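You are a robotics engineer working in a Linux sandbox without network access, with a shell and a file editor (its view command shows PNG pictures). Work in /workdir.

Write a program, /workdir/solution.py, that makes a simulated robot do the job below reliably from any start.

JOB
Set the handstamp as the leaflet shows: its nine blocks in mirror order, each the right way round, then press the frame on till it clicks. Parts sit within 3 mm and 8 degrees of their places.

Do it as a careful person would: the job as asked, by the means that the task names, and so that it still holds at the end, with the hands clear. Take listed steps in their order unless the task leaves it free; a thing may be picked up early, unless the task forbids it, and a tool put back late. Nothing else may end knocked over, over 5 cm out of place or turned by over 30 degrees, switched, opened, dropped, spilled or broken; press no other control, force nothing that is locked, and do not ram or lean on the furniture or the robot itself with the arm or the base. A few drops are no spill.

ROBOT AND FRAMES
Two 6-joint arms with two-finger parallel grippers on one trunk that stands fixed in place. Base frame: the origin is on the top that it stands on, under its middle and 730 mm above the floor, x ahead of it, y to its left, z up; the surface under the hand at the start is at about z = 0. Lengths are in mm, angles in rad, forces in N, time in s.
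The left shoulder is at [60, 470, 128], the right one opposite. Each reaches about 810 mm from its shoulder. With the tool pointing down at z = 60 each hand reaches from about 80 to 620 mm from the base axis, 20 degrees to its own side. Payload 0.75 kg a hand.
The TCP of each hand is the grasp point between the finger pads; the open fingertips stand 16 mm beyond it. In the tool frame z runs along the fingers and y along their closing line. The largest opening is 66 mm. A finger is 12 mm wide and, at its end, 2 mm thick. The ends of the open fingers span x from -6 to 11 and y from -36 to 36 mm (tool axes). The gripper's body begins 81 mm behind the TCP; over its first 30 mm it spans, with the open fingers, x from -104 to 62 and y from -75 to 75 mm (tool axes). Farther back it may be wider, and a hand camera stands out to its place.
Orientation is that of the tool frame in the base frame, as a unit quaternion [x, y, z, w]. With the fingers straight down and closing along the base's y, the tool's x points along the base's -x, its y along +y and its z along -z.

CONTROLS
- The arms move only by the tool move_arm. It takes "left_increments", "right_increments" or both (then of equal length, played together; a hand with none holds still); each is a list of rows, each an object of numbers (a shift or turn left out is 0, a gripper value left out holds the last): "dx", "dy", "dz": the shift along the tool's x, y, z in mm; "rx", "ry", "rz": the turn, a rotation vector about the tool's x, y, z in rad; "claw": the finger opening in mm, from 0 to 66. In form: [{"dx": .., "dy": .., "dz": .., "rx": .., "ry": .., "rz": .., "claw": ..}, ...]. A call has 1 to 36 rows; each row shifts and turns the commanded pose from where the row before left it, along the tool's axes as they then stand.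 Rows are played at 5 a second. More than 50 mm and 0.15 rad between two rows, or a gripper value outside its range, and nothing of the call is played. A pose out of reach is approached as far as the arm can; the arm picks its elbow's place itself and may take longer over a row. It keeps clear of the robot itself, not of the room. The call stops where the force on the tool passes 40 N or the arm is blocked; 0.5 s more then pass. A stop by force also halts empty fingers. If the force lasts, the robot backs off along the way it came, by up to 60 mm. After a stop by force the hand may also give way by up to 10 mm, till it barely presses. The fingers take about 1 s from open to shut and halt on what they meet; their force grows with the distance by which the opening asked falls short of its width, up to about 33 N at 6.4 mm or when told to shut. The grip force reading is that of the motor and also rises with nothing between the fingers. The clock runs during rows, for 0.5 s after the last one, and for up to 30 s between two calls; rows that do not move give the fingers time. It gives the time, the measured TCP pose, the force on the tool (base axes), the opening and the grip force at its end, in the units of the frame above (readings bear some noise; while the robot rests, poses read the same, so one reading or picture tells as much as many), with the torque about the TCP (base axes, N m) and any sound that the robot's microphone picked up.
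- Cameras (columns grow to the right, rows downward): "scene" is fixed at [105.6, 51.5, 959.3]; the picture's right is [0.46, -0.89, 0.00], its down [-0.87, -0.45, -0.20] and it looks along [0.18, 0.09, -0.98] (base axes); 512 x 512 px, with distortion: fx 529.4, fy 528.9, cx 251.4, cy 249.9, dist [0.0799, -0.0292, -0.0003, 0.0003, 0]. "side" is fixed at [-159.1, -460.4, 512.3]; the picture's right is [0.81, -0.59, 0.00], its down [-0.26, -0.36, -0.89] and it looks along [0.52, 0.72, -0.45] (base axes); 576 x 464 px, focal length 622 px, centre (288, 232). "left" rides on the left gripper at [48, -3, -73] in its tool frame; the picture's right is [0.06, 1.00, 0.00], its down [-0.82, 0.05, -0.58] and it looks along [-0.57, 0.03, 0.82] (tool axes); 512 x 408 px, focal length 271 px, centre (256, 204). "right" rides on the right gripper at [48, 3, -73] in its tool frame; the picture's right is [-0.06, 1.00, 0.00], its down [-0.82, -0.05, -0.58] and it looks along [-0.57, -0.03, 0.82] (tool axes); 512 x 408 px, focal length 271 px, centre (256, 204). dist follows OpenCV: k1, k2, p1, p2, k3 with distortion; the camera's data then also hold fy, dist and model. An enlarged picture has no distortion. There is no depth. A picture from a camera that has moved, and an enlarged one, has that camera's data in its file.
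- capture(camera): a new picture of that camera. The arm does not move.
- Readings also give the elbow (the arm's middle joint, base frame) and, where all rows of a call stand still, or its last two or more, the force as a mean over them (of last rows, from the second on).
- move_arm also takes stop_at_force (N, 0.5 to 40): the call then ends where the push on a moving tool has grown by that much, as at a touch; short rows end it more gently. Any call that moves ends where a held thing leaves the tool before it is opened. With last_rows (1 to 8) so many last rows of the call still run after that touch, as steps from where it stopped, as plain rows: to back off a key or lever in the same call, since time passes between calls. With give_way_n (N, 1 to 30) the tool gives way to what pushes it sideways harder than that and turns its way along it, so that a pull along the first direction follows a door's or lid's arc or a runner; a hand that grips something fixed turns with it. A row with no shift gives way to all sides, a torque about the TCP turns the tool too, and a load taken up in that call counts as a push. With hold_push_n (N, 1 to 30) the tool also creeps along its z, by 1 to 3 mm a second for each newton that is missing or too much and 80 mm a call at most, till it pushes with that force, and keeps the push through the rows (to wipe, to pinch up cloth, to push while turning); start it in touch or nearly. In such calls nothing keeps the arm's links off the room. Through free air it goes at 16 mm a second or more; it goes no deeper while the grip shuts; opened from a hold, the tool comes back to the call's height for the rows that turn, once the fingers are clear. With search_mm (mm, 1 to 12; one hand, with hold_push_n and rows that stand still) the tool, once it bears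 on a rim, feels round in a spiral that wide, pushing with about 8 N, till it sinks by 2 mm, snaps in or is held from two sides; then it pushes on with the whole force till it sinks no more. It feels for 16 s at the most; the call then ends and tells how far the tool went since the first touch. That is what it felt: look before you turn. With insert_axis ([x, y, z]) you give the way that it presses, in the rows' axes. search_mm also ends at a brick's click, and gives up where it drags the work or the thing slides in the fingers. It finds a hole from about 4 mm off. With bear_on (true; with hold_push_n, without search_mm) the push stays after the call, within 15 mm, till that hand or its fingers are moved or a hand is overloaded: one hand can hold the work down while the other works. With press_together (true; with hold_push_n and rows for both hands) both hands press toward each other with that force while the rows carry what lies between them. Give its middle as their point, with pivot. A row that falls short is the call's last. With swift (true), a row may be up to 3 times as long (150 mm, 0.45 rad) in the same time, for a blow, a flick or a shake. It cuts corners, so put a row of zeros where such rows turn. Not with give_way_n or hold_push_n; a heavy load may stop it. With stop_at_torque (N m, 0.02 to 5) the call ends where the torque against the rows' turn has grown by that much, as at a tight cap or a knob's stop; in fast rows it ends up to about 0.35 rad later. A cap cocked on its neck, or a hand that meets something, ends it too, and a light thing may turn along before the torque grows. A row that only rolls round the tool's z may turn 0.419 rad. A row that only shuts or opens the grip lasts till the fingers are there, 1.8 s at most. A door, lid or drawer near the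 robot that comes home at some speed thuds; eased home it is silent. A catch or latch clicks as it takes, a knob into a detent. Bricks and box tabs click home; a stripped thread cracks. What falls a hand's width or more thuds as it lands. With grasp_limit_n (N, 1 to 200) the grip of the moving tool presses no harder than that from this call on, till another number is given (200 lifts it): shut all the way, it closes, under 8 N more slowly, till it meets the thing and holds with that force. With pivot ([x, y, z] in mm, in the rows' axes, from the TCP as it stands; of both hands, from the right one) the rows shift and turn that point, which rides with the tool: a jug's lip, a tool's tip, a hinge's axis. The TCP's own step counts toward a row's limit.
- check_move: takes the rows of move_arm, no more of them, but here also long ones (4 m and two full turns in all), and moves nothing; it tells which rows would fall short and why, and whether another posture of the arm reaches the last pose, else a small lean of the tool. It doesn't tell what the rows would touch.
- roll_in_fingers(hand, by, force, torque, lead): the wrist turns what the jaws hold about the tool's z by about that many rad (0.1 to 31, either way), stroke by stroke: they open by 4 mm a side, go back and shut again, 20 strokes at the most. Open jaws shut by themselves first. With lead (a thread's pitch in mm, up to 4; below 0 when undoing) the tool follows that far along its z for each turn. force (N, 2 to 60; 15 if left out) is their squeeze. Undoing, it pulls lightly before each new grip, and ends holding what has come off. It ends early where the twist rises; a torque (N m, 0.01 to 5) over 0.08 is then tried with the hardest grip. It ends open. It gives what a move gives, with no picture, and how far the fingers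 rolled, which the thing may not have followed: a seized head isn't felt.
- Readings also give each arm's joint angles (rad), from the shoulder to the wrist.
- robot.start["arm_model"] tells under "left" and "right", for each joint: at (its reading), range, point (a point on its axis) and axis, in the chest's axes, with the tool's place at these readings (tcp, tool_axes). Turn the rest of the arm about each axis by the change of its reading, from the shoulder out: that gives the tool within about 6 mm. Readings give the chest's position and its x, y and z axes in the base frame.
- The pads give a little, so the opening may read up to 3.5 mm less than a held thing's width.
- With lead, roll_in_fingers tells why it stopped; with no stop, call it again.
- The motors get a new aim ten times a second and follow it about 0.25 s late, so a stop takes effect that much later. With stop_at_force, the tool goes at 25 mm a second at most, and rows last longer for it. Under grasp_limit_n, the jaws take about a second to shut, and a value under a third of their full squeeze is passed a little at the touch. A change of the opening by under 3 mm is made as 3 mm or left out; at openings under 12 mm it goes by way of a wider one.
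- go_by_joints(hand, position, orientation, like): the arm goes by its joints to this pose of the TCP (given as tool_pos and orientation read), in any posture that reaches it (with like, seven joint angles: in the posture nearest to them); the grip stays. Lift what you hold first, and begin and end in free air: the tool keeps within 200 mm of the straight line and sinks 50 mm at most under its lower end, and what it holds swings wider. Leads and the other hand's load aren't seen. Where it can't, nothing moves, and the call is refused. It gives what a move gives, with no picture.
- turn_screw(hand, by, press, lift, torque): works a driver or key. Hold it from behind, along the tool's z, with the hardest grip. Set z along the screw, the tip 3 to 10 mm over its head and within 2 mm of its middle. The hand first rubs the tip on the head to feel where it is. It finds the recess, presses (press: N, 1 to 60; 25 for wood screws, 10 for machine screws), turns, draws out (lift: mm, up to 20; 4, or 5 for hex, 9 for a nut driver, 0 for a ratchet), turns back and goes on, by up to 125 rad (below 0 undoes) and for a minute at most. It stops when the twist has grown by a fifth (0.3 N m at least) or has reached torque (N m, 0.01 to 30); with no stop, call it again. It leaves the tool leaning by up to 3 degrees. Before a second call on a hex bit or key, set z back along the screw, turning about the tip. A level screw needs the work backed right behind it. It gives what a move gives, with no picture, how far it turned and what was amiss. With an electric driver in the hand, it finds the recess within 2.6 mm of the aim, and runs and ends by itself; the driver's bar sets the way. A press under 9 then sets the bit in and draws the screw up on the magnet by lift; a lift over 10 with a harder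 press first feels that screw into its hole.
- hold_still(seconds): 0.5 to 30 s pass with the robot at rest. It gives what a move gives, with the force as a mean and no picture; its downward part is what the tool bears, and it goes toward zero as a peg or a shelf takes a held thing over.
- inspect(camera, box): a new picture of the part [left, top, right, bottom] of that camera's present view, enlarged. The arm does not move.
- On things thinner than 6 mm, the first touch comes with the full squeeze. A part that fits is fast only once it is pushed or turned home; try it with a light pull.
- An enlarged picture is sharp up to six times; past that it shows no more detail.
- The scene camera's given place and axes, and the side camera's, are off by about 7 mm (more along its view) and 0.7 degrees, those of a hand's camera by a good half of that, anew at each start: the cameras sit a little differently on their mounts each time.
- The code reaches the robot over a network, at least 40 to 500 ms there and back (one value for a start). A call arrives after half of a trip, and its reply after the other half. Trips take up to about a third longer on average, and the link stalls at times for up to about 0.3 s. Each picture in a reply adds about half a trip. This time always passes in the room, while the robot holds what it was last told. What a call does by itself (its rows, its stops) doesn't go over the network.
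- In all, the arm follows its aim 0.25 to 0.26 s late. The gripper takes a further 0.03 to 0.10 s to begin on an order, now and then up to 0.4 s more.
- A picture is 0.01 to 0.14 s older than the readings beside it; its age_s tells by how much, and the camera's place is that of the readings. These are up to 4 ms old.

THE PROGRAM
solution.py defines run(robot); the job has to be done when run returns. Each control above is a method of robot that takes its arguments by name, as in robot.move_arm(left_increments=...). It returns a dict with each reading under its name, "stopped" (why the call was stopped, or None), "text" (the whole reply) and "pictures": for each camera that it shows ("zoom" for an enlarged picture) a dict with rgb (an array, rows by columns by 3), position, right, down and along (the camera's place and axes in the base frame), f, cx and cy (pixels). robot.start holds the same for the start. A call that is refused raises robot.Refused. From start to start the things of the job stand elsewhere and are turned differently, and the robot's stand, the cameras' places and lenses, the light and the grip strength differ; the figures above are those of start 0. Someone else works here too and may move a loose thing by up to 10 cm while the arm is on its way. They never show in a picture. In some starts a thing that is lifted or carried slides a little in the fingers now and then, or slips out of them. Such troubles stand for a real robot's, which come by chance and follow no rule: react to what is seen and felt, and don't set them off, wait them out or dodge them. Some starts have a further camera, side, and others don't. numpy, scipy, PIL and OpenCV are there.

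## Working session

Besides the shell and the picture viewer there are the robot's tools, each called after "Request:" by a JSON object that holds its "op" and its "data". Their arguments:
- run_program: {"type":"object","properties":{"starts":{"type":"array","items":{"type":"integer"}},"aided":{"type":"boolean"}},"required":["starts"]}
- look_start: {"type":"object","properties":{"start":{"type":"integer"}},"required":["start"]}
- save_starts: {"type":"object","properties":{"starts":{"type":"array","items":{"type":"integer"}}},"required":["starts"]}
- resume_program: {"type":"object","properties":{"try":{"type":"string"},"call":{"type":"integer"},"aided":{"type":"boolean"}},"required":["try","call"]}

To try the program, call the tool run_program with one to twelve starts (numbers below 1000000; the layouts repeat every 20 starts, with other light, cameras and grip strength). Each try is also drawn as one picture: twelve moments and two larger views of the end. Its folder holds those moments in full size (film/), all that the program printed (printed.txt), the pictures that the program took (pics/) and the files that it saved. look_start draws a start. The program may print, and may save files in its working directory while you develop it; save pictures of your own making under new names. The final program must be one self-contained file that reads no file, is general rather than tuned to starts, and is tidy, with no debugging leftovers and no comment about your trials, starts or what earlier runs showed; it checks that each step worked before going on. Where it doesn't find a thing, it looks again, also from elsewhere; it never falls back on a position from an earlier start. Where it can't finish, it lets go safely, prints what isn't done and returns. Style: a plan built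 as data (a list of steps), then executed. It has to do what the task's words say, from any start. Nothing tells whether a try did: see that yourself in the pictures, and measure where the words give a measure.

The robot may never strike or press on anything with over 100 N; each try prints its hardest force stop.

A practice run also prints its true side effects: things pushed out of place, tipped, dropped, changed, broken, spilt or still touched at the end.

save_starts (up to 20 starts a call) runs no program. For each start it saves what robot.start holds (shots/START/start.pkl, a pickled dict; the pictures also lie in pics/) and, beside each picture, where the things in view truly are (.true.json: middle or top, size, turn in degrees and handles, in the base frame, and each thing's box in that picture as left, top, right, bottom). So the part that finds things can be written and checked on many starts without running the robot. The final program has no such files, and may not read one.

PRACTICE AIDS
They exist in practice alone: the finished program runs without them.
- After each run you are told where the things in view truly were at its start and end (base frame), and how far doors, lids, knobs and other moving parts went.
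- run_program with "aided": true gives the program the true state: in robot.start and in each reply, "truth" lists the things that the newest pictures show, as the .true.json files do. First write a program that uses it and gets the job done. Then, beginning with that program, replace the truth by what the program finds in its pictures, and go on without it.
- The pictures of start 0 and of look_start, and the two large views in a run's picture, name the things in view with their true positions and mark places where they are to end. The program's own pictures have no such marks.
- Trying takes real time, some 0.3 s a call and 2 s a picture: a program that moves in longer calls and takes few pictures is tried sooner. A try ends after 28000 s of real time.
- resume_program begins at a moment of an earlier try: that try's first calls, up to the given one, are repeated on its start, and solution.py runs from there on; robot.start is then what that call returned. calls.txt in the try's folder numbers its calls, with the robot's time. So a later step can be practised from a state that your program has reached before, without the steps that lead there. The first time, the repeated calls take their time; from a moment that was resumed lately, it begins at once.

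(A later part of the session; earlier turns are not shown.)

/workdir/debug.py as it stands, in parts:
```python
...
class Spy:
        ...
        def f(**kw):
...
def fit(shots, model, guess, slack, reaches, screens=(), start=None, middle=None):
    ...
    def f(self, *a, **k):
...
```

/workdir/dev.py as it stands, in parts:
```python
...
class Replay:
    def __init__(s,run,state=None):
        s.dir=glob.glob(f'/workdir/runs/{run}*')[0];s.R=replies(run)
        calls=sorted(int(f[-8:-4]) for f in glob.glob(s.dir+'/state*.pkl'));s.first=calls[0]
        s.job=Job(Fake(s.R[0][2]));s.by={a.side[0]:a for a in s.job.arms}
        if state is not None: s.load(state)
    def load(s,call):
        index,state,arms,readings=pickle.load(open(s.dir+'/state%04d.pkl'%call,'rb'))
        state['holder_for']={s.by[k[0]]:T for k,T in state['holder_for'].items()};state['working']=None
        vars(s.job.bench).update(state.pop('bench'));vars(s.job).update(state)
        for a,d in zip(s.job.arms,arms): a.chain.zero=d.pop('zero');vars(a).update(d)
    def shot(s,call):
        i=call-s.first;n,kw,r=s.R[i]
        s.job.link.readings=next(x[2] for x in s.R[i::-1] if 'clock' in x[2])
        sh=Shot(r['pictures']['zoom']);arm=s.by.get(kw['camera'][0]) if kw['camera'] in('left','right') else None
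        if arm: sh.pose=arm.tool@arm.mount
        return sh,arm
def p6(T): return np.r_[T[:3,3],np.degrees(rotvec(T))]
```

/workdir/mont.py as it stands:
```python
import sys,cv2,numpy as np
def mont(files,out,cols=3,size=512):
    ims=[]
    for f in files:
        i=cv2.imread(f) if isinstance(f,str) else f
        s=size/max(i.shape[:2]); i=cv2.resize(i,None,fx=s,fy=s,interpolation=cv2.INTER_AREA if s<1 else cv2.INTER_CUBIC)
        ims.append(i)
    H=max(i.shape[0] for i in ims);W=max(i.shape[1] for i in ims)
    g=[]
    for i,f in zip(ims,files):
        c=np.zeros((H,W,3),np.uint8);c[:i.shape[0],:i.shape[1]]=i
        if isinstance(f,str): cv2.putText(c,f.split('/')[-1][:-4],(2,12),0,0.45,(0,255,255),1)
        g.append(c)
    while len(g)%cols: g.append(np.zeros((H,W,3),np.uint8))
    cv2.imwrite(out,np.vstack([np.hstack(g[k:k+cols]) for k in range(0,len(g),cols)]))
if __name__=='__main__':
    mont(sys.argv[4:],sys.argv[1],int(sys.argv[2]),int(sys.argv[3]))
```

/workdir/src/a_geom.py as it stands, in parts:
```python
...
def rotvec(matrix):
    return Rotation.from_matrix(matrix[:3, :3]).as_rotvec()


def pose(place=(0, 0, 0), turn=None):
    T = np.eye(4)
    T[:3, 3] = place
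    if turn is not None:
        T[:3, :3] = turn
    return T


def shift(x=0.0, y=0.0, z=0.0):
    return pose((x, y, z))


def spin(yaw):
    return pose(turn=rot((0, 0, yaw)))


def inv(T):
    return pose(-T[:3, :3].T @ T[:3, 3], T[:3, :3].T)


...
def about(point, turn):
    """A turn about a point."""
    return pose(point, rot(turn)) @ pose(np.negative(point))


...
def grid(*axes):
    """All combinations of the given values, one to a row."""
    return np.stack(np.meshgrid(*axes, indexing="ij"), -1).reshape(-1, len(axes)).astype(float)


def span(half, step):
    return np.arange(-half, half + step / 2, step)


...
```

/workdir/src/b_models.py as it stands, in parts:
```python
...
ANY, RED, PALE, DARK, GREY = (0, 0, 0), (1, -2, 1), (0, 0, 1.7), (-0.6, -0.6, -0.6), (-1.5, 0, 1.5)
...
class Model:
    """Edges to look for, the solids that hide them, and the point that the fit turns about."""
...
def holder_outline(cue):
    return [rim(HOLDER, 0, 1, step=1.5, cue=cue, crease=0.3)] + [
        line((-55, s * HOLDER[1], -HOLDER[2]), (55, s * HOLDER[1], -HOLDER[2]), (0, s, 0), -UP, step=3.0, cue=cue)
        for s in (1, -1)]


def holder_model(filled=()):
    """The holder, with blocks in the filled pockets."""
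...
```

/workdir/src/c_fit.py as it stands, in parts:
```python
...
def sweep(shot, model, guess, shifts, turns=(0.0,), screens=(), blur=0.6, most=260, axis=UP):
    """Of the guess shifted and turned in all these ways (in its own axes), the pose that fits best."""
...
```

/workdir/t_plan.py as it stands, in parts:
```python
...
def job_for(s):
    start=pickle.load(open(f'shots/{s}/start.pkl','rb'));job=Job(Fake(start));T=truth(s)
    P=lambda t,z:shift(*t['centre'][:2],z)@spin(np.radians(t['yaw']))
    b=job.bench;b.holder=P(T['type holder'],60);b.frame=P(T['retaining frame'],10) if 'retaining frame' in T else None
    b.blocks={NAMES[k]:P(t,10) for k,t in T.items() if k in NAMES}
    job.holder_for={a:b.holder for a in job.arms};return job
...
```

```bash
cd /workdir; cat > t_hold.py <<'E'
from dev import *
import time
def groups(run):
    rp=Replay(run,None);sts=sorted(int(f[-8:-4]) for f in glob.glob(rp.dir+'/state*.pkl'))
    index,st,arms,readings=pickle.load(open(rp.dir+'/state%04d.pkl'%sts[2],'rb'))
    for a,d in zip(rp.job.arms,arms): a.mount=d['mount']
    H=st['bench']['holder'];idx=[i for i,(n,kw,r) in enumerate(rp.R) if n=='inspect' and i>sts[2]]
    tr=[t for t in rp.R[0][2]['truth'] if t['name']=='type holder'][0]['centre']
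    for k in range(0,len(idx),4):
        S=[rp.shot(i) for i in idx[k:k+4]];yield S[0][1],[s for s,_ in S],H,shift(tr[0],tr[1],60)@spin(-np.pi/2)
m=holder_model();o=Model(holder_outline(GREY))
for run in sys.argv[1:]:
  for arm,S,H,true in groups('020_start'+run):
    across=abs((inv(H)@arm.tool)[0,0])<.5
    if across:
        r=sweep(S[0],o,H,grid(span(40,2),span(40,2),(-10,0,10)),span(.24,.04),arm.fingers,blur=1.5,most=160)
    else:
        r=sweep(S[0],o,last,grid(span(8,2),span(8,2),(-3,0,3)),span(.04,.04),arm.fingers,blur=1.5,most=160)
    t0=time.time()
    r=fit(S[:1],o,r,(6,6,10,.002,.07 if across else .005,.06),(8,6,4,2,1),arm.fingers).pose
    Fs=[]
    for roll in span(.1,.05):
        g=r@about((0,0,0),(roll,0,0))
        g=fit(S[1:],o,g,(6,6,10,.002,.05 if across else .005,.06),(4,2,1),arm.fingers).pose
        Fs.append(fit(S[1:],m,g,(6,6,10,.03,.03,.06),(2,1.2,.7,.5),arm.fingers))
    F=max(Fs,key=lambda F:F.found)
    print(run,arm.side[0],'X' if across else '-',p6(inv(true)@F.pose).round(1),' '.join('%.2f(%.1f)'%(F.found,p6(inv(true)@F.pose)[3]) for F in Fs),'t%.1f'%(time.time()-t0),flush=True)
    last=F.pose@about((0,0,0),(-rotvec(inv(H)@F.pose)[0],0,0))
E
export OMP_NUM_THREADS=1 OPENBLAS_NUM_THREADS=1;(python3 t_hold.py 0 13 19 > /tmp/a.txt 2>&1 & python3 t_hold.py 25 4 6 >/tmp/b.txt 2>&1; wait); cat /tmp/a.txt /tmp/b.txt
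```

```text
0 r X [-9.8 -3.5  0.5  2.4  1.5  4.3] 0.88(2.4) 0.46(6.8) 0.65(11.6) 0.66(11.7) 0.66(11.7) t0.7
0 r - [-9.9 -4.4  1.3  1.7 -0.8  4.5] 0.89(-1.1) 0.91(-0.2) 0.95(1.7) 0.91(-0.4) 0.90(-0.2) t0.6
0 l X [-7.  -8.7  3.7 -7.1 -1.4  3.7] 0.90(-7.1) 0.90(-7.1) 0.69(-4.1) 0.38(-2.1) 0.33(2.9) t0.7
0 l - [-4.  -9.3  5.2 -1.9 -2.4  3.6] 0.93(-5.5) 0.93(-5.1) 0.93(-4.4) 0.94(-3.0) 0.94(-1.9) t0.6
13 r X [ 2.4 -1.3  2.7 -2.8  0.1 -2.6] 0.66(-0.1) 0.95(-2.8) 0.95(-2.8) 0.95(-2.8) 0.69(7.5) t0.6
13 r - [ 3.1 -2.5  2.7  2.  -1.1 -2.4] 0.93(1.3) 0.93(2.0) 0.93(2.3) 0.93(1.4) 0.73(1.5) t0.5
13 l X [ 6.6  4.4 -1.2  2.6  1.9  1.4] 0.75(2.6) 0.74(6.6) 0.72(6.8) 0.72(6.9) 0.72(7.0) t0.6
13 l - [ 8.4  3.5  2.9  3.2 -1.2  0.7] 0.90(2.7) 0.90(2.9) 0.90(3.2) 0.90(3.5) 0.90(3.8) t0.6
19 r X [10.  -0.1  2.6 -3.8 -1.1  0.9] 0.68(-0.7) 0.91(-3.8) 0.91(-3.8) 0.71(-0.3) 0.70(7.7) t0.7
19 r - [ 9.5 -1.1  3.4  1.1 -1.7  1.3] 0.97(1.1) 0.94(2.2) 0.94(2.3) 0.93(2.5) 0.92(2.6) t0.6
19 l X [ 4.7 -7.1  2.   1.4 -1.8  3.6] 0.66(5.3) 0.66(5.4) 0.66(5.4) 0.67(5.4) 0.67(1.4) t0.7
19 l - [ 5.4 -2.   9.6 -3.  -4.   3.8] 0.91(-3.0) 0.91(-2.9) 0.91(-2.8) 0.91(-2.7) 0.91(-2.6) t0.7
25 r X [ 7.   2.9  1.5 -1.2 -2.   0.5] 0.67(1.2) 0.69(1.8) 0.92(-1.3) 0.92(-1.2) 0.70(1.6) t0.7
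25 r - [ 7.2  2.8  0.7  3.5 -2.6  0.5] 0.94(2.0) 0.95(2.1) 0.94(3.3) 0.95(3.5) 0.95(3.6) t0.6
25 l X [-4.  -6.7  4.8 -5.1 -1.1 -1.7] 0.83(-3.9) 0.91(-5.1) 0.71(-1.5) 0.44(0.9) 0.51(4.4) t0.7
25 l - [-1.4 -6.9  5.2 -1.6 -2.6 -1.4] 0.95(-3.5) 0.95(-3.1) 0.95(-2.7) 0.96(-1.6) 0.95(0.4) t0.6
4 r X [ 3.1  9.6 -5.2  3.1 -2.   2.2] 0.72(8.4) 0.64(5.2) 0.72(8.5) 0.94(3.0) 0.94(3.1) t0.6
4 r - [ 3.6  8.6 -6.3  5.3 -3.4  2.6] 0.90(6.0) 0.89(2.6) 0.90(6.2) 0.88(3.5) 0.90(5.3) t0.5
4 l X [-4.4  4.7 -0.6  0.4  1.5 -0.9] 0.60(-4.5) 0.73(-0.6) 0.97(0.4) 0.97(0.5) 0.70(3.9) t0.7
4 l - [-2.8  5.1 -0.7  2.4  0.3 -0.8] 0.95(1.6) 0.95(1.8) 0.95(2.0) 0.95(2.2) 0.95(2.4) t0.6
6 r X [-4.9 -1.8  2.8 -0.9  1.2  2.5] 0.70(-1.3) 0.72(2.0) 0.93(-1.0) 0.93(-0.9) 0.68(2.2) t0.6
6 r - [-4.4 -1.9  2.4  3.7  0.3  2.5] 0.95(3.7) 0.94(4.2) 0.94(4.2) 0.94(4.4) 0.94(4.4) t0.6
6 l X [-1.1 -1.1  3.6 -2.5 -0.4  2.1] 0.67(0.1) 0.70(0.4) 0.91(-2.5) 0.72(0.5) 0.67(0.3) t0.6
6 l - [ 0.6 -1.3  2.9 -1.  -2.1  2.1] 0.94(-1.0) 0.93(-0.1) 0.93(0.3) 0.93(1.0) 0.93(1.9) t0.6
```

```bash
cd /workdir && ls && wc -l src/*.py && cat src/a_geom.py src/b_models.py
```

```text
an1.py
an2.py
an3.py
an4.py
an5.py
blockfit.pkl
build.py
cal.py
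cal_block.py
cal_finger.py
cal_holder.py
debug.py
dev.py
e1.py
ed.py
fitblock.py
fitframe.py
fitholder.py
holderfit.pkl
hooks.py
kin.py
lib0.py
mont.py
pics
probe.py
runs
shots
solution.py
src
st.py
start0
t1.py
t_find.py
t_hold.py
t_plan.py
v
vis0.py
x_rep.py
  110 src/a_geom.py
  262 src/b_models.py
  181 src/c_fit.py
  255 src/d_arm.py
  172 src/e_find.py
  503 src/f_job.py
   35 src/g_plan.py
 1518 total
"""Sets the handstamp to print MINT 47238 and presses its retaining frame on.

The scene camera finds the parts roughly. Every grasp and every insertion is then steered
with the hand's own camera, by fitting edge models of the parts to its pictures.
Lengths are in mm, poses are 4x4 matrices in the base frame.
"""
import collections
import copy
import itertools

import cv2
import numpy as np
from scipy.ndimage import gaussian_filter1d
from scipy.spatial.transform import Rotation


class Setback(Exception):
    """A step did not work out."""


# ---------------------------------------------------------------- poses


def rot(vector):
    return Rotation.from_rotvec(np.array(vector, float)).as_matrix()


def rotvec(matrix):
    return Rotation.from_matrix(matrix[:3, :3]).as_rotvec()


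def pose(place=(0, 0, 0), turn=None):
    T = np.eye(4)
    T[:3, 3] = place
    if turn is not None:
        T[:3, :3] = turn
    return T


def shift(x=0.0, y=0.0, z=0.0):
    return pose((x, y, z))


def spin(yaw):
    return pose(turn=rot((0, 0, yaw)))


def inv(T):
    return pose(-T[:3, :3].T @ T[:3, 3], T[:3, :3].T)


def apply(T, points):
    return np.asarray(points, float) @ T[:3, :3].T + T[:3, 3]


def about(point, turn):
    """A turn about a point."""
    return pose(point, rot(turn)) @ pose(np.negative(point))


def gap(T, goal):
    """The shift and the turn, in base axes, that bring a pose to the goal."""
    return np.r_[goal[:3, 3] - T[:3, 3], rotvec(goal[:3, :3] @ T[:3, :3].T)]


def yaw_of(T):
    return np.arctan2(T[1, 0], T[0, 0])


def lean_of(T):
    return np.arccos(T[2, 2].clip(-1, 1))


def levelled(T):
    return pose(T[:3, 3]) @ spin(yaw_of(T))


def at_height(T, z):
    return shift(z=z - T[2, 3]) @ T


def around(T, half, low=0.0, high=0.0):
    """The corners of a box about a pose."""
    return apply(T, grid((-half[0], half[0]), (-half[1], half[1]), (low, high)))


def wrap(angle):
    return (angle + np.pi) % (2 * np.pi) - np.pi


def unit(v):
    return v / (np.linalg.norm(v, axis=-1, keepdims=True) + 1e-12)


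def norm(v):
    return float(np.linalg.norm(v))


def grid(*axes):
    """All combinations of the given values, one to a row."""
    return np.stack(np.meshgrid(*axes, indexing="ij"), -1).reshape(-1, len(axes)).astype(float)


def span(half, step):
    return np.arange(-half, half + step / 2, step)


UP = np.array([0.0, 0.0, 1.0])
DOWNWARD = pose(turn=np.diag([-1.0, 1.0, -1.0]))

# ---------------------------------------------------------------- models of the parts

TEXT = "MINT47238"
BOARD, BOARD_Z = (360.0, 120.0), 10.0

# A block's origin is the middle of its sole; y points to the top of its glyph.
FOOT = (6.0, 9.5, 8.2)
STEM = (6.0, 7.42, 23.6)
STEM_ROUNDING = 0.47
GLYPH_TOP = 25.1
STROKE = 0.84
W, H = 3.95, 5.63
LOOP = [(1.94, 0), (W, 1.76), (W, 3.87), (1.94, H), (-1.94, H), (-W, 3.87), (-W, 1.76), (-1.94, 0), (1.94, 0)]
GLYPHS = {
    "M": [[(-W, -H), (-W, H), (0, -0.75), (W, H), (W, -H)]],
    "I": [[(-2.5, H), (2.5, H)], [(0, H), (0, -H)], [(-2.5, -H), (2.5, -H)]],
    "N": [[(-W, H), (-W, -H), (W, H), (W, -H)]],
    "T": [[(-W, H), (W, H)], [(0, H), (0, -H)]],
    "4": [[(-1.98, -H), (-1.98, H), (W, -2.5), (-W, -2.5)]],
    "7": [[(W, H), (-W, H), (1.32, -H)]],
    "2": [[(W, 3.9), (1.97, H), (-1.97, H), (-W, 3.9), (-W, 1.8), (W, -H), (-W, -H)]],
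    "3": [[(3.9, 4.2), (2.1, H), (-2, H), (-3.8, 3.95), (-3.8, 1.7), (-2.04, 0.1), (0.7, 0.15)],
          [(-2.04, 0.1), (-W, -1.66), (-W, -3.9), (-2, -H), (2.06, -H), (3.9, -4.2)]],
    "8": [LOOP, [(x, -y) for x, y in LOOP]],
    "K": [[(W, H), (W, -H)], [(-W, H), (3.85, -0.94)], [(1.37, 1.18), (-W, -H)]],
    "A": [[(-W, -H), (0, H), (W, -H)], [(-2.57, -2.25), (2.57, -2.25)]],
    "6": [[(-2.3, H), (0.42, H), (W, 1.95), (W, -3.83), (1.96, -H), (-1.96, -H), (-W, -3.83),
           (-W, -0.92), (-1.91, 0.97), (W, 0.97)]],
}
SAME_BOTH_WAYS = "IN8"

# The holder's origin is the middle of its top face; x runs to the right as seen from its red mark.
HOLDER_Z = 60.0
HOLDER = (88.75, 18.0, 11.0)
POCKET = (6.5, 10.0, 8.0)
POCKET_X = {glyph: 63.75 - 15.0 * k - 7.5 * (k > 3) for k, glyph in enumerate(TEXT)}
ROW_TOP = GLYPH_TOP - POCKET[2]
PIN_X, PIN_RADIUS, PIN_TOP = 80.75, 3.0, 8.0
CRADLE = (95.5, 25.0)
CRADLE_TOP = -6.0
BOARD_ON_HOLDER = shift(0, 60, BOARD_Z - HOLDER_Z)

# The frame's origin is the middle of its underside.
FRAME = (88.75, 18.0, 8.5)
WINDOW = (71.25, 8.0)
FRAME_ROUNDING = 0.3
FRAME_REST = 2.0

# A finger in the tool's axes: its end, and how each face leans for a mm back from the end.
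TIP_Z = 16.0
TIP_X = (-1.8, 7.85)
TIP_THICKNESS = 1.73
LEAN = {"far": 0.348, "near": 0.25, "inner": 0.094, "outer": 0.385}

# The colour that falls off from the inside of an edge to its outside; ANY takes every contrast.
ANY, RED, PALE, DARK, GREY = (0, 0, 0), (1, -2, 1), (0, 0, 1.7), (-0.6, -0.6, -0.6), (-1.5, 0, 1.5)
EDGE = np.dtype([("at", float, 3), ("way", float, 3), ("a", float, 3), ("b", float, 3),
                 ("cue", float, 3), ("rounding", float), ("crease", float), ("weight", float)])


def edge_points(at, way, a, b, cue=ANY, rounding=0.0, crease=0.0, weight=1.0):
    """Points on an edge between faces with normals a and b.

    The edge counts as an outline, and with the share `crease` also where both faces show.
    """
    edges = np.zeros(len(at), EDGE)
    for name, value in zip(EDGE.names, (at, way, a, b, cue, rounding, crease, weight)):
        edges[name] = value
    return edges


def line(start, end, a, b, step=1.0, trim=1.0, **kind):
    start, end = np.array(start, float), np.array(end, float)
    length, way = norm(end - start), unit(end - start)
    along = np.linspace(trim, length - trim, max(2, round((length - 2 * trim) / step) + 1))
    return edge_points(start + along[:, None] * way, way, a, b, **kind)


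def corners(half):
    x, y = half[:2]
    return [((x, y), (0, 1, 0)), ((-x, y), (-1, 0, 0)), ((-x, -y), (0, -1, 0)), ((x, -y), (1, 0, 0))]


def rim(half, z, facing, x=0.0, hollow=False, **kind):
    """The four level edges of a box, or of an opening, whose level face looks up (1) or down (-1)."""
    c = corners(half)
    return np.concatenate([
        line((c[i][0][0] + x, c[i][0][1], z), (c[i - 3][0][0] + x, c[i - 3][0][1], z),
             np.multiply(c[i][1], -1 if hollow else 1), facing * UP, **kind) for i in range(4)])


def posts(half, z0, z1, **kind):
    c = corners(half)
    return np.concatenate([line((*c[i][0], z0), (*c[i][0], z1), c[i][1], c[i - 1][1], **kind)
                           for i in range(4)])


def box(low, high):
    """A convex solid: rows (normal, offset), with normal . point <= offset inside."""
    return np.c_[np.vstack([np.eye(3), -np.eye(3)]), np.r_[high, np.negative(low)]]


def slab(half, z0, z1, x=0.0, y=0.0):
    return box((x - half[0], y - half[1], z0), (x + half[0], y + half[1], z1))


def placed(T, solids, grow=0.0):
    out = []
    for solid in solids:
        normals = solid[:, :3] @ T[:3, :3].T
        out.append(np.c_[normals, solid[:, 3] + normals @ T[:3, 3] + grow])
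    return out


def room_at(points, solids):
    """How far each point at least is from the solids."""
    return np.min([(points @ solid[:, :3].T - solid[:, 3]).max(1) for solid in solids], 0)


def hidden(eye, points, solids):
    """Which of the points lie behind or in one of the solids."""
    out = np.zeros(len(points), bool)
    for solid in solids:
        rate = (points - eye) @ solid[:, :3].T
        t = (solid[:, 3] - solid[:, :3] @ eye) / np.where(abs(rate) < 1e-9, 1e-9, rate)
        enter = np.where(rate <= -1e-9, t, 0).max(1)
        out |= enter < np.where(rate > -1e-9, t, 1).min(1).clip(max=1)
    return out


def stroke_distance(glyph, xy):
    best = np.full(xy.shape[:-1], np.inf)
    for stroke in GLYPHS[glyph]:
        for p, q in zip(np.array(stroke[:-1], float), np.array(stroke[1:], float)):
            t = ((xy - p) @ (q - p) / ((q - p) @ (q - p))).clip(0, 1)
            best = np.minimum(best, np.linalg.norm(xy - p - t[..., None] * (q - p), axis=-1))
    return best


def glyph_edges(glyph):
    spine, out = [], []
    around = np.arange(10) * np.pi / 5 + 0.3
    for stroke in GLYPHS[glyph]:
        stroke = np.array(stroke, float)
        for p, q in zip(stroke[:-1], stroke[1:]):
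            count = max(2, round(norm(q - p) / 0.8))
            for t, side in grid((np.arange(count) + 0.5) / count, (-1, 1)):
                spine.append(p + t * (q - p))
                out.append(side * unit(q - p)[::-1] * (-1, 1))
        for p in stroke:
            spine += [p] * len(around)
            out += list(np.c_[np.cos(around), np.sin(around)])
    spine, out = np.array(spine), np.array(out)
    free = stroke_distance(glyph, spine + out * (STROKE + 0.7)) > STROKE + 0.68
    at, out = (spine + out * STROKE)[free], np.pad(out[free], ((0, 0), (0, 1)))
    return np.concatenate([
        edge_points(np.c_[at, np.full(len(at), z)], np.cross(UP, out), out, facing * UP, cue=RED, weight=0.6)
        for z, facing in ((GLYPH_TOP, 1), (STEM[2], -1))])


class Model:
    """Edges to look for, the solids that hide them, and the point that the fit turns about."""

    def __init__(self, edges, solids=(), middle=(0, 0, 0), blend=0.0):
        self.edges, self.solids = np.concatenate(edges), list(solids)
        self.middle, self.blend = np.array(middle, float), blend


BLOCK_SOLIDS = [slab(FOOT, 0, FOOT[2]), slab(STEM, 0, STEM[2])]
HOLDER_SOLIDS = [slab(CRADLE, -HOLDER_Z, CRADLE_TOP), slab(HOLDER, -HOLDER[2], 0)]
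ROW_SOLIDS = [slab(STEM, 0, STEM[2] - POCKET[2], x) for x in POCKET_X.values()]


def block_model(glyph, cue):
    edges = [rim(FOOT, 0, -1, cue=cue), rim(FOOT, FOOT[2], 1, cue=cue), posts(FOOT, 0, FOOT[2], cue=cue),
             rim(STEM, STEM[2], 1, cue=cue, rounding=STEM_ROUNDING),
             posts(STEM, FOOT[2], STEM[2], cue=cue, rounding=STEM_ROUNDING)]
    return Model(edges + ([glyph_edges(glyph)] if glyph else []), BLOCK_SOLIDS, (0, 0, 15))


def glyph_model(glyph):
    return Model([glyph_edges(glyph)], BLOCK_SOLIDS, (0, 0, GLYPH_TOP))


def row_model():
    """The tops of the nine blocks as they stand in the holder."""
    edges = []
    for glyph, x in POCKET_X.items():
        edges += [glyph_edges(glyph), rim(STEM, STEM[2], 1, cue=PALE, rounding=STEM_ROUNDING)]
        for part in edges[-2:]:
            part["at"] += (x, 0, -POCKET[2])
    return Model(edges, ROW_SOLIDS, (0, 0, ROW_TOP))


def holder_outline(cue):
    return [rim(HOLDER, 0, 1, step=1.5, cue=cue, crease=0.3)] + [
        line((-55, s * HOLDER[1], -HOLDER[2]), (55, s * HOLDER[1], -HOLDER[2]), (0, s, 0), -UP, step=3.0, cue=cue)
        for s in (1, -1)]


def holder_model(filled=()):
    """The holder, with blocks in the filled pockets."""
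    edges = holder_outline(ANY)
    edges += [rim(POCKET, 0, 1, x, hollow=True, crease=0.4) for glyph, x in POCKET_X.items() if glyph not in filled]
    solids = [slab((PIN_RADIUS + 0.5,) * 2, 0, PIN_TOP + 0.5, x) for x in (-PIN_X, PIN_X)]
    solids += [slab(np.add(STEM, 1), 0, ROW_TOP + 1, POCKET_X[glyph]) for glyph in filled]
    return Model(edges, solids, blend=0.2)


FRAME_SOLIDS = [
    *(slab((FRAME[0] - 1, (FRAME[1] - WINDOW[1]) / 2), 0, FRAME[2], y=s * (FRAME[1] + WINDOW[1]) / 2) for s in (1, -1)),
    *(slab(((FRAME[0] - WINDOW[0]) / 2, FRAME[1] - 1), 0, FRAME[2], x=s * (FRAME[0] + WINDOW[0]) / 2) for s in (1, -1))]


def frame_model():
    edges = []
    for z, facing in ((0, -1), (FRAME[2], 1)):
        edges += [rim(FRAME, z, facing, step=1.5, trim=4.0, rounding=FRAME_ROUNDING, crease=0.4),
                  rim(WINDOW, z, facing, hollow=True, step=1.5, rounding=FRAME_ROUNDING, crease=0.4)]
    return Model(edges, FRAME_SOLIDS, (0, 0, FRAME[2] / 2))


def finger_solids(opening):
    def face(normal, point):
        normal = unit(np.array(normal, float))
        return np.r_[normal, normal @ point]

    solids = []
    for side in (1, -1):
        y = side * opening / 2
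        solids.append(np.array([
            face((0, 0, 1), (0, 0, TIP_Z)), face((0, 0, -1), (0, 0, -60)),
            face((-1, 0, LEAN["far"]), (TIP_X[0], 0, TIP_Z)), face((1, 0, LEAN["near"]), (TIP_X[1], 0, TIP_Z)),
            face((0, -side, -LEAN["inner"]), (0, y, TIP_Z)),
            face((0, side, LEAN["outer"]), (0, y + side * TIP_THICKNESS, TIP_Z))]))
    return solids


def hand_points(opening):
    """Points on the outside of the fingers, the camera and the gripper's body."""
    back, across, side, outer = grid(np.arange(0, 64, 3), np.linspace(0, 1, 5), (-1, 1), (0, 1)).T
    x = (1 - across) * (TIP_X[0] - LEAN["far"] * back) + across * (TIP_X[1] + LEAN["near"] * back)
    y = side * (opening / 2 + np.where(outer, TIP_THICKNESS + LEAN["outer"] * back, LEAN["inner"] * back))
    body = grid(np.linspace(-104, 62, 15), np.linspace(-75, 75, 13), (-81, -111))
    camera = grid((32, 48, 64), (-18, 0, 18), (-66,))
    return np.vstack([np.c_[x, y, TIP_Z - back], camera, body])


def finger_model(opening):
    edges = []
    for side in (1, -1):
        y = side * opening / 2
        far, near = np.array([TIP_X[0], y, TIP_Z]), np.array([TIP_X[1], y, TIP_Z])
        outer, inward = near + (0, side * TIP_THICKNESS, 0), (0, -side, 0)
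        edges += [
            line(far, near, inward, UP, step=0.5, cue=DARK),
            line(far, far + 22 * np.array([-LEAN["far"], side * LEAN["inner"], -1]),
                 inward, (-1, 0, LEAN["far"]), cue=DARK),
            line(outer, outer + 18 * np.array([LEAN["near"], side * LEAN["outer"], -1]),
                 (1, 0, LEAN["near"]), (0, side, LEAN["outer"]), cue=DARK)]
    return Model(edges, middle=(0, 0, TIP_Z))
```

```bash
cd /workdir && cat src/c_fit.py src/d_arm.py
```

```text
# ---------------------------------------------------------------- pictures and model fitting


class Shot:
    """A picture without distortion, and its camera."""

    def __init__(self, picture):
        self.image = np.asarray(picture["rgb"], np.float32)
        axes = np.c_[picture["right"], picture["down"], picture["along"]]
        self.pose = pose(picture["position"], Rotation.from_matrix(axes).as_matrix())
        self.f, self.centre = picture["f"], np.array([picture["cx"], picture["cy"]])
        self.size = np.array(self.image.shape[1::-1])

    @property
    def eye(self):
        return self.pose[:3, 3]

    def pixel(self, points):
        local = apply(inv(self.pose), points)
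        return self.f * local[..., :2] / np.maximum(local[..., 2:], 1.0) + self.centre

    def on_plane(self, pixels, T):
        """Where the rays of these pixels meet the xy plane of pose T, in T's axes."""
        flat = (np.asarray(pixels, float) - self.centre) / self.f
        rays = np.concatenate([flat, np.ones_like(flat[..., :1])], -1) @ (T[:3, :3].T @ self.pose[:3, :3]).T
        eye = apply(inv(T), self.eye)
        return eye - rays * (eye[2] / rays[..., 2:])

    def shows(self, pixels, margin=0.0):
        return ((pixels > margin) & (pixels < self.size - margin)).all(-1)

    def scale(self, point):
        """Pixels to the mm at that point."""
        return self.f / max(apply(inv(self.pose), point)[2], 1.0)

    def read(self, pixels, image=None):
        pixels = (pixels - 0.5).astype(np.float32)
        return cv2.remap(self.image if image is None else image, pixels[..., 0], pixels[..., 1],
                         cv2.INTER_LINEAR, borderMode=cv2.BORDER_REPLICATE)

    def flatten(self, T, xs, ys, image=None):
        """The picture laid on the xy plane of pose T, indexed [x, y], and where it shows that plane."""
        pixels = self.pixel(apply(T, grid(xs, ys, [0]))).reshape(len(xs), len(ys), 2)
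        return self.read(pixels, image), self.shows(pixels)


def redness(rgb):
    log = np.log(rgb + 12.0)
    return log[..., 0] - 2 * log[..., 1] + log[..., 2]


def contrast(slope, cue, colour):
    """How strong an edge is, given the slope of the colour from its inside to its outside."""
    strength = np.where(cue.any(-1), -(slope * cue).sum(-1), np.linalg.norm(slope, axis=-1))
    return np.maximum(strength, 0) / (colour.mean(-1) + 25)


def edges_in_view(shot, model, T, screens=(), margin=3.0):
    """The model's edge points that the picture should show, with their outward ways in the picture."""
    edges, eye = model.edges.copy(), apply(inv(T), shot.eye)
    sight = unit(eye - edges["at"])
    fa, fb = (sight * edges["a"]).sum(1), (sight * edges["b"]).sum(1)
    outline, crease = fa * fb < 0, (fa > 0) & (fb > 0)
    edges["weight"] *= np.where(outline, 1.0, crease * edges["crease"])
    edges["cue"][crease] = ANY
    outward = unit(edges["a"] * abs(fb)[:, None] + edges["b"] * abs(fa)[:, None])
    keep = (edges["weight"] > 0) & ~hidden(eye, edges["at"], placed(np.eye(4), model.solids, -0.05))
    edges["at"] += edges["rounding"][:, None] * (outward - edges["a"] - edges["b"])
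    points = apply(T, edges["at"])
    pixels = shot.pixel(points)
    keep &= shot.shows(pixels, margin) & ~hidden(shot.eye, points, screens)
    edges, points, pixels, outward = edges[keep], points[keep], pixels[keep], outward[keep]
    along = shot.pixel(points + 0.5 * edges["way"] @ T[:3, :3].T) - pixels
    across = unit(along[:, ::-1] * (-1, 1))
    flip = ((shot.pixel(points + 0.5 * outward @ T[:3, :3].T) - pixels) * across).sum(1) < 0
    across[flip] *= -1
    keep = np.linalg.norm(along, axis=1) > 0.08 * shot.scale(apply(T, model.middle))
    return edges[keep], pixels[keep], along[keep], across[keep]


class Sighting:
    """For each edge point in view, the strongest few edges of the picture within reach (mm) of it."""

    def __init__(self, shot, model, T, screens, reach):
        self.shot = shot
        self.edges, self.pixels, along, self.across = edges_in_view(shot, model, T, screens)
        if not len(self.edges):
            return
        depth = apply(inv(shot.pose) @ T, self.edges["at"])[:, 2]
        self.scale = shot.f / depth
        scale = np.median(self.scale)
        steps = span(np.ceil(reach * scale) + 5, 0.5)
        lines = self.pixels[:, None] + self.across[:, None] * steps[:, None]
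        colour = np.mean([shot.read(lines + t * along[:, None]) for t in span(1, 0.5)], 0)
        slope = 2 * gaussian_filter1d(colour, 1.5, axis=1, order=1)
        strength = contrast(slope, self.edges["cue"][:, None], colour)
        if model.blend:
            strength = gaussian_filter1d(strength, 2 * max(model.blend * scale, 1.0), axis=1)
        before, here, after = strength[:, :-2], strength[:, 1:-1], strength[:, 2:]
        peaks = np.where((here > before) & (here >= after) & (abs(steps[1:-1]) < steps[-1] - 2), here, 0)
        exact = steps[1:-1] + 0.25 * (before - after) / np.minimum(before - 2 * here + after, -1e-9)
        best = np.argsort(-peaks, axis=1)[:, :4]
        self.offsets, peaks = np.take_along_axis(exact, best, 1), np.take_along_axis(peaks, best, 1)
        relative = peaks / (peaks[:, :1] + 1e-9)
        self.trust = ((peaks - 0.008) / (peaks + 0.03)).clip(0) * np.sqrt(relative)

    def misses(self, T, width):
        """Each point's distance (mm) to its likeliest edge, and the trust in that match."""
        moved = ((self.shot.pixel(apply(T, self.edges["at"])) - self.pixels) * self.across).sum(1)
        miss = (self.offsets - moved[:, None]) / self.scale[:, None]
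        width = np.maximum(width, 0.6 / self.scale)[:, None]
        trust = self.trust / (1 + (miss / width) ** 2) ** 2
        rows, best = np.arange(len(miss)), trust.argmax(1)
        return miss[rows, best], trust[rows, best]

    def rates(self, T, middle):
        """How far each point moves across its edge (mm) for a shift and a turn of the part."""
        camera = inv(self.shot.pose) @ T
        local = apply(camera, self.edges["at"])
        way = np.c_[self.across, -(self.across * local[:, :2]).sum(1) / local[:, 2]] @ camera[:3, :3]
        return np.c_[way, np.cross(self.edges["at"] - middle, way)]


class Fit:
    """A fitted pose, the share of its edge points that were found, and their number."""

    def __init__(self, T, found=0.0, count=0, red=0.0):
        self.pose, self.found, self.count, self.red = T, found, count, red


def fit(shots, model, guess, slack, reaches, screens=(), start=None, middle=None):
    """Fits the model's pose to the pictures.

    slack holds how far it may plausibly lie from the guess: along and about the model's x, y and z.
    """
    middle = model.middle if middle is None else np.array(middle, float)
    stiffness = np.diag(1 / np.square(slack))
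    T = guess if start is None else start
    for reach in reaches:
        sightings = [s for s in (Sighting(shot, model, T, screens, reach) for shot in shots) if len(s.edges)]
        if not sightings:
            return Fit(guess)
        for width in reach * np.array([0.8, 0.6, 0.45, 0.35]):
            off = inv(T) @ guess
            normal, pull = stiffness.copy(), stiffness @ np.r_[apply(off, middle) - middle, rotvec(off)]
            for s in sightings:
                miss, trust = s.misses(T, width)
                rates = s.rates(T, middle)
                weight = trust * s.edges["weight"] / (0.15 ** 2 + (0.5 / s.scale) ** 2 + (0.3 * width) ** 2)
                normal += rates.T @ (rates * weight[:, None])
                pull += rates.T @ (weight * miss)
            step = np.linalg.solve(normal, pull)
            T = T @ pose(step[:3]) @ about(middle, step[3:])
    found = np.concatenate([s.misses(T, 0.3)[1] for s in sightings]) > 0.15
    red = (np.concatenate([s.edges["cue"] for s in sightings]) == RED).all(1)
    return Fit(T, found.mean(), int(found.sum()), found[red].mean() if red.any() else 0.0)


def sweep(shot, model, guess, shifts, turns=(0.0,), screens=(), blur=0.6, most=260, axis=UP):
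    """Of the guess shifted and turned in all these ways (in its own axes), the pose that fits best."""
    middle = apply(guess, model.middle)
    sigma = max(blur * shot.scale(middle), 0.8)
    smooth = cv2.GaussianBlur(shot.image, (0, 0), sigma)
    by_row, by_column = (g * sigma for g in np.gradient(smooth, axis=(0, 1)))
    best, best_score = guess, -1.0
    for turn in turns:
        T = guess @ about(model.middle, np.multiply(axis, turn))
        edges, _, _, across = edges_in_view(shot, model, T, screens)
        if not len(edges):
            continue
        some = np.linspace(0, len(edges) - 1, min(most, len(edges))).astype(int)
        edges, across = edges[some], across[some].astype(np.float32)
        for part in np.array_split(shifts @ guess[:3, :3].T, len(shifts) // 1500 + 1):
            pixels = shot.pixel(apply(T, edges["at"]) + part[:, None])
            slope = shot.read(pixels, by_column) * across[:, :1] + shot.read(pixels, by_row) * across[:, 1:]
            strength = contrast(slope, edges["cue"].astype(np.float32), shot.read(pixels, smooth))
            scores = (strength / (strength + 0.08) * shot.shows(pixels)).mean(1)
            if scores.max() > best_score:
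                best, best_score = pose(part[scores.argmax()]) @ T, scores.max()
    return best

# ---------------------------------------------------------------- the robot


class Link:
    """Calls the robot's controls and keeps the newest readings."""

    def __init__(self, robot):
        self.robot, self.readings, self.sounds = robot, robot.start, []

    def call(self, control, **arguments):
        self.readings = getattr(self.robot, control)(**arguments)
        self.sounds.append(str(self.readings.get("heard", "")))
        return self.readings


class Camera:
    def __init__(self, robot, name):
        self.robot, self.name = robot, name
        self.first = Shot(robot.start["pictures"][name])

    def take(self, points=None, at=None):
        """A picture of the whole view, or an enlarged one of these points for the camera at that pose."""
        view = copy.copy(self.first)
        view.pose = view.pose if at is None else at
        pixels = np.array([(0, 0), view.size]) if points is None else view.pixel(points).clip(0, view.size)
        low, high = pixels.min(0), pixels.max(0)
        size = np.round(view.size * ((high - low + 6) / view.size).max().clip(0.17, 1.0))
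        corner = np.round((low + high - size) / 2).clip(0, view.size - size)
        box = [int(v) for v in (*corner, *(corner + size))]
        return Shot(self.robot.inspect(camera=self.name, box=box)["pictures"]["zoom"])


class Chain:
    """The kinematics of one arm."""

    JOINTS = [0, 1, 3, 4, 5, 6]
    SWING = 1.324   # how far inward the first joint may aim, so that the arm keeps clear of the trunk

    def __init__(self, start, side):
        model = start["arm_model"][side]
        chest = pose(start["chest position"], np.transpose(start["chest axes"]))
        self.zero, self.limits = (np.array(model[key])[self.JOINTS] for key in ("at", "range"))
        self.points = apply(chest, model["point"])[self.JOINTS]
        self.axes = unit(np.array(model["axis"])[self.JOINTS] @ chest[:3, :3].T)
        self.tool = chest @ pose(model["tcp"], Rotation.from_matrix(np.transpose(model["tool_axes"])).as_matrix())
        self.shoulder = self.points[1]

    def forward(self, joints):
        """The tool's pose, and its rates of shift and turn for each joint."""
        T, axes, points = np.eye(4), [], []
        for axis, point, turn in zip(self.axes, self.points, Rotation.from_rotvec(
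                self.axes * (joints - self.zero)[:, None]).as_matrix()):
            axes.append(T[:3, :3] @ axis)
            points.append(apply(T, point))
            T = T @ pose(point - turn @ point, turn)
        T = T @ self.tool
        return T, np.vstack([np.cross(axes, T[:3, 3] - points).T, np.transpose(axes)])

    def inverse(self, goal, joints):
        """The joints nearest to the given ones that reach the goal, or None."""
        for _ in range(40):
            T, rates = self.forward(joints)
            step = np.linalg.lstsq(rates, gap(T, goal), rcond=None)[0]
            joints = joints + step * min(1.0, 0.3 / (abs(step).max() + 1e-12))
            joints[2] = max(joints[2], 0.1)
            if abs(step).max() < 1e-6:
                return joints
        return None

    def allows(self, joints, margin):
        room = np.ptp(self.limits, axis=1) / 2 - margin
        return joints is not None and (abs(joints - self.limits.mean(1)) < room).all()

    def posture(self, goal, margin=0.04):
        """The joints for a hand that points about downward, or None where the arm cannot stand so."""
        out = goal[:2, 3] - self.shoulder[:2]
        joints = self.inverse(goal, np.array([np.arctan2(out[1], out[0]) * self.axes[0, 2], 0.3, 1.0, 0, 1.8, 0]))
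        if joints is None:
            return None
        joints[5] = wrap(joints[5])
        return joints if self.allows(joints, margin) and joints[2] > 10 * margin else None

    def solve(self, goal, joints):
        """The joints for the goal, the short way round if the wrist's range has room for that."""
        near = self.inverse(goal, joints)
        joints = near if self.allows(near, 0.0) else self.posture(goal, 0.0)
        if joints is None:
            raise Setback("a place is out of reach")
        return np.r_[min(joints[0], self.SWING), joints[1:]]

    def eased(self, goal, pivot):
        """The goal, leaning about this point of the tool by as little as the first joint's swing calls for."""
        for lean in np.arange(0, 0.07, 0.005):
            leaning = about(apply(goal, pivot), (0, lean, 0)) @ goal
            joints = self.posture(leaning, 0.0)
            if joints is None or joints[0] < self.SWING:
                break
        return leaning


class Arm:
    """One arm with its gripper and camera.

    Each joint follows its command only once that leads by some amount, which differs with the
    direction. The arm learns these leads as it moves, and adds them to its commands.
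    """

    SIDEWAYS = np.array([True, False, False, True, False, True])

    def __init__(self, link, side):
        self.link, self.side = link, side
        self.camera = Camera(link.robot, side)
        # The given kinematics go with the readings; the others, and the camera's mount, are corrected from pictures.
        self.given, self.chain = Chain(link.readings, side), Chain(link.readings, side)
        self.mount = inv(self.tool_as_read) @ self.camera.first.pose
        slack, sag = np.array([4, 18, 10, 5, 7, 5]) / 1000, np.array([0, 14, 8, 0, 0, 0]) / 1000
        self.leads = np.array([-slack - sag, slack - sag])
        self.command, self.aimed = None, None

    def reading(self, name):
        return self.link.readings[f"{self.side}_{name}"]

    @property
    def opening(self):
        return self.reading("grip_width")

    @property
    def push(self):
        return self.reading("ft_force")[2]

    @property
    def tool_as_read(self):
        return pose(self.reading("tool_pos"), Rotation.from_quat(self.reading("orientation")).as_matrix())

    @property
    def joints(self):
        """The joint angles, made finer with the help of the tool's pose."""
        joints = np.array(self.reading("joint angles"))[Chain.JOINTS]
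        T, rates = self.given.forward(joints)
        weight = np.repeat([0.015, 1.0], 3)
        return joints + np.linalg.lstsq(np.vstack([rates * weight[:, None], np.eye(6)]),
                                        np.r_[gap(T, self.tool_as_read) * weight, np.zeros(6)], rcond=None)[0]

    @property
    def tool(self):
        return self.chain.forward(self.joints)[0]

    def look(self, points=None):
        shot = self.camera.take(points, self.tool @ self.mount)
        shot.pose = self.tool @ self.mount
        return shot

    @property
    def fingers(self):
        return placed(self.tool, finger_solids(self.opening), 0.7)

    def true_up(self, seen, known):
        """Corrects the joints' zeros by a thing of known pose; gives the pose at which it shows then."""
        tool, rates = self.chain.forward(self.joints)
        doubt, spread = np.array([12, 12, 1.5, 0.012, 0.012, 0.01]), np.array([8, 8, 12, 35, 35, 90]) / 1000
        self.chain.zero -= np.linalg.lstsq(
            np.vstack([rates / doubt[:, None], np.diag(1 / spread)]),
            np.r_[gap(tool, known @ inv(seen) @ tool) / doubt, np.zeros(6)], rcond=None)[0]
        return self.tool @ inv(tool) @ seen

    def anchor(self, lift=0.0):
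        """Sets the command outright, so that it is known again."""
        self.command = shift(z=lift) @ self.tool_as_read
        self.link.call("go_by_joints", hand=self.side, position=self.command[:3, 3].tolist(),
                       orientation=Rotation.from_matrix(self.command[:3, :3]).as_quat().tolist())

    def play(self, commands, claw=None, **options):
        """Commands these poses, a row for each where the limits allow; tells whether all were played."""
        rows = []
        for goal in commands:
            way = gap(self.command, goal)
            for left in range(int(max(norm(way[:3]) / 48, norm(way[3:]) / 0.145)) + 1, 0, -1):
                step = inv(self.command) @ goal
                # The robot takes shifts to a tenth of a mm and turns to a hundredth of a degree.
                move, turn = np.round(step[:3, 3] / left, 1), np.radians(np.round(np.degrees(rotvec(step) / left), 2))
                rows.append(dict(zip(("dx", "dy", "dz", "rx", "ry", "rz"), np.r_[move, turn].tolist())))
                self.command = self.command @ pose(move, rot(turn))
        if claw is not None:
            rows[0]["claw"] = float(claw)
        for first in range(0, len(rows), 36):
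            reply = self.link.call("move_arm", **{f"{self.side}_increments": rows[first:first + 36]}, **options)
            if reply["stopped"] or "out of reach" in reply["text"]:
                self.anchor(10)
                return False
        return True

    def lead(self, ways):
        return self.leads.mean(0) + ways * (self.leads[1] - self.leads[0]) / 2

    def follow(self, path, claw=None, gain=0.6):
        """Moves the joints along a path. Those that move the tool sideways are left free of pull at its end."""
        ways = np.sign(np.diff(path, axis=0)) * (np.ptp(path, axis=0) > 0.0015)
        commands = [path[0] + self.lead(0.8 * ways[0])]
        commands += [joints + self.lead(way) for joints, way in zip(path[1:], ways)]
        commands += [commands[-1], path[-1] + self.lead(ways[-1] * ~self.SIDEWAYS)]
        self.aimed = path[-1]
        if not self.play([self.given.forward(c)[0] for c in commands], claw):
            return False
        miss = (path[-1] - self.joints).clip(-0.015, 0.015)
        for joint in np.flatnonzero(ways[-1] * (path[-1] - path[0]) > 0.004):
            self.leads[int(ways[-1, joint] > 0), joint] += gain * miss[joint]
        return True

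    def move(self, goal, claw=None, pace=35.0, learn=True):
        """Goes in a straight line to the goal, by so many mm a row."""
        first, start = self.joints, self.tool
        last = self.chain.solve(goal, first)
        way = goal[:3, 3] - start[:3, 3]
        count = int(1.3 * max(norm(way) / pace, abs(last - first)[[0, 5]].sum() / 0.14)) + 2
        path = [first]
        for t in np.arange(1, count) / count:
            t -= 0.3 * np.sin(2 * np.pi * t) / (2 * np.pi)
            between = first + t * (last - first)
            T = pose(start[:3, 3] + t * way, self.chain.forward(between)[0][:3, :3])
            joints = self.chain.inverse(T, between)
            path.append(between if joints is None else joints)
        return self.follow(np.array(path + [last]), claw, 0.6 * learn)

    def approach(self, goal, height=10.0, side=(0, 1, 0)):
        """Comes down onto the goal a little from one side, with every joint arriving the same way each time."""
        last, above, below = (self.chain.solve(shift(z=z) @ goal, self.joints) for z in (0, height, -5))
        toward_side = side @ self.chain.forward(last)[1][:3] > 10
        ways = np.where(self.SIDEWAYS, 1.0 - 2 * toward_side, np.sign(below - last))
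        first = last - ways * np.maximum(ways * (last - above), 0.009)
        for _ in range(3):
            self.follow(np.linspace(self.joints, first, 4))
            if (ways * (last - self.joints)).min() > 0.003:
                break
        return self.follow(np.linspace(first, last, 5), gain=0.5)

    def sink(self, depth, pace=2.5):
        """Carries on straight down after an approach."""
        last = self.chain.solve(shift(z=-depth) @ self.chain.forward(self.aimed)[0], self.aimed)
        return self.follow(np.linspace(self.aimed, last, int(depth / pace) + 2), gain=0.0)

    def rise(self, height, pace=8.0, learn=True):
        return self.move(shift(z=height) @ self.tool, pace=pace, learn=learn)

    def grip(self, opening, force=200.0):
        self.play([self.command] * 4, opening, grasp_limit_n=force)

    def find_fingers(self):
        """Corrects the camera's pose so that the fingers show where the readings put them."""
        shot = self.look(apply(self.tool, grid((-12, 14), (-30, 30), (-6, TIP_Z))))
        tool, model = self.tool, finger_model(self.opening)
        rough = sweep(shot, model, tool, grid(span(14, 1), span(12, 1), span(14, 2)))
        seen = fit([shot], model, tool, (5, 5, 5, 0.007, 0.007, 0.007), (2.5, 1.5, 0.8, 0.5), start=rough)
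        if seen.found > 0.8:
            self.mount = inv(seen.pose) @ shot.pose
        return seen.found > 0.8
```

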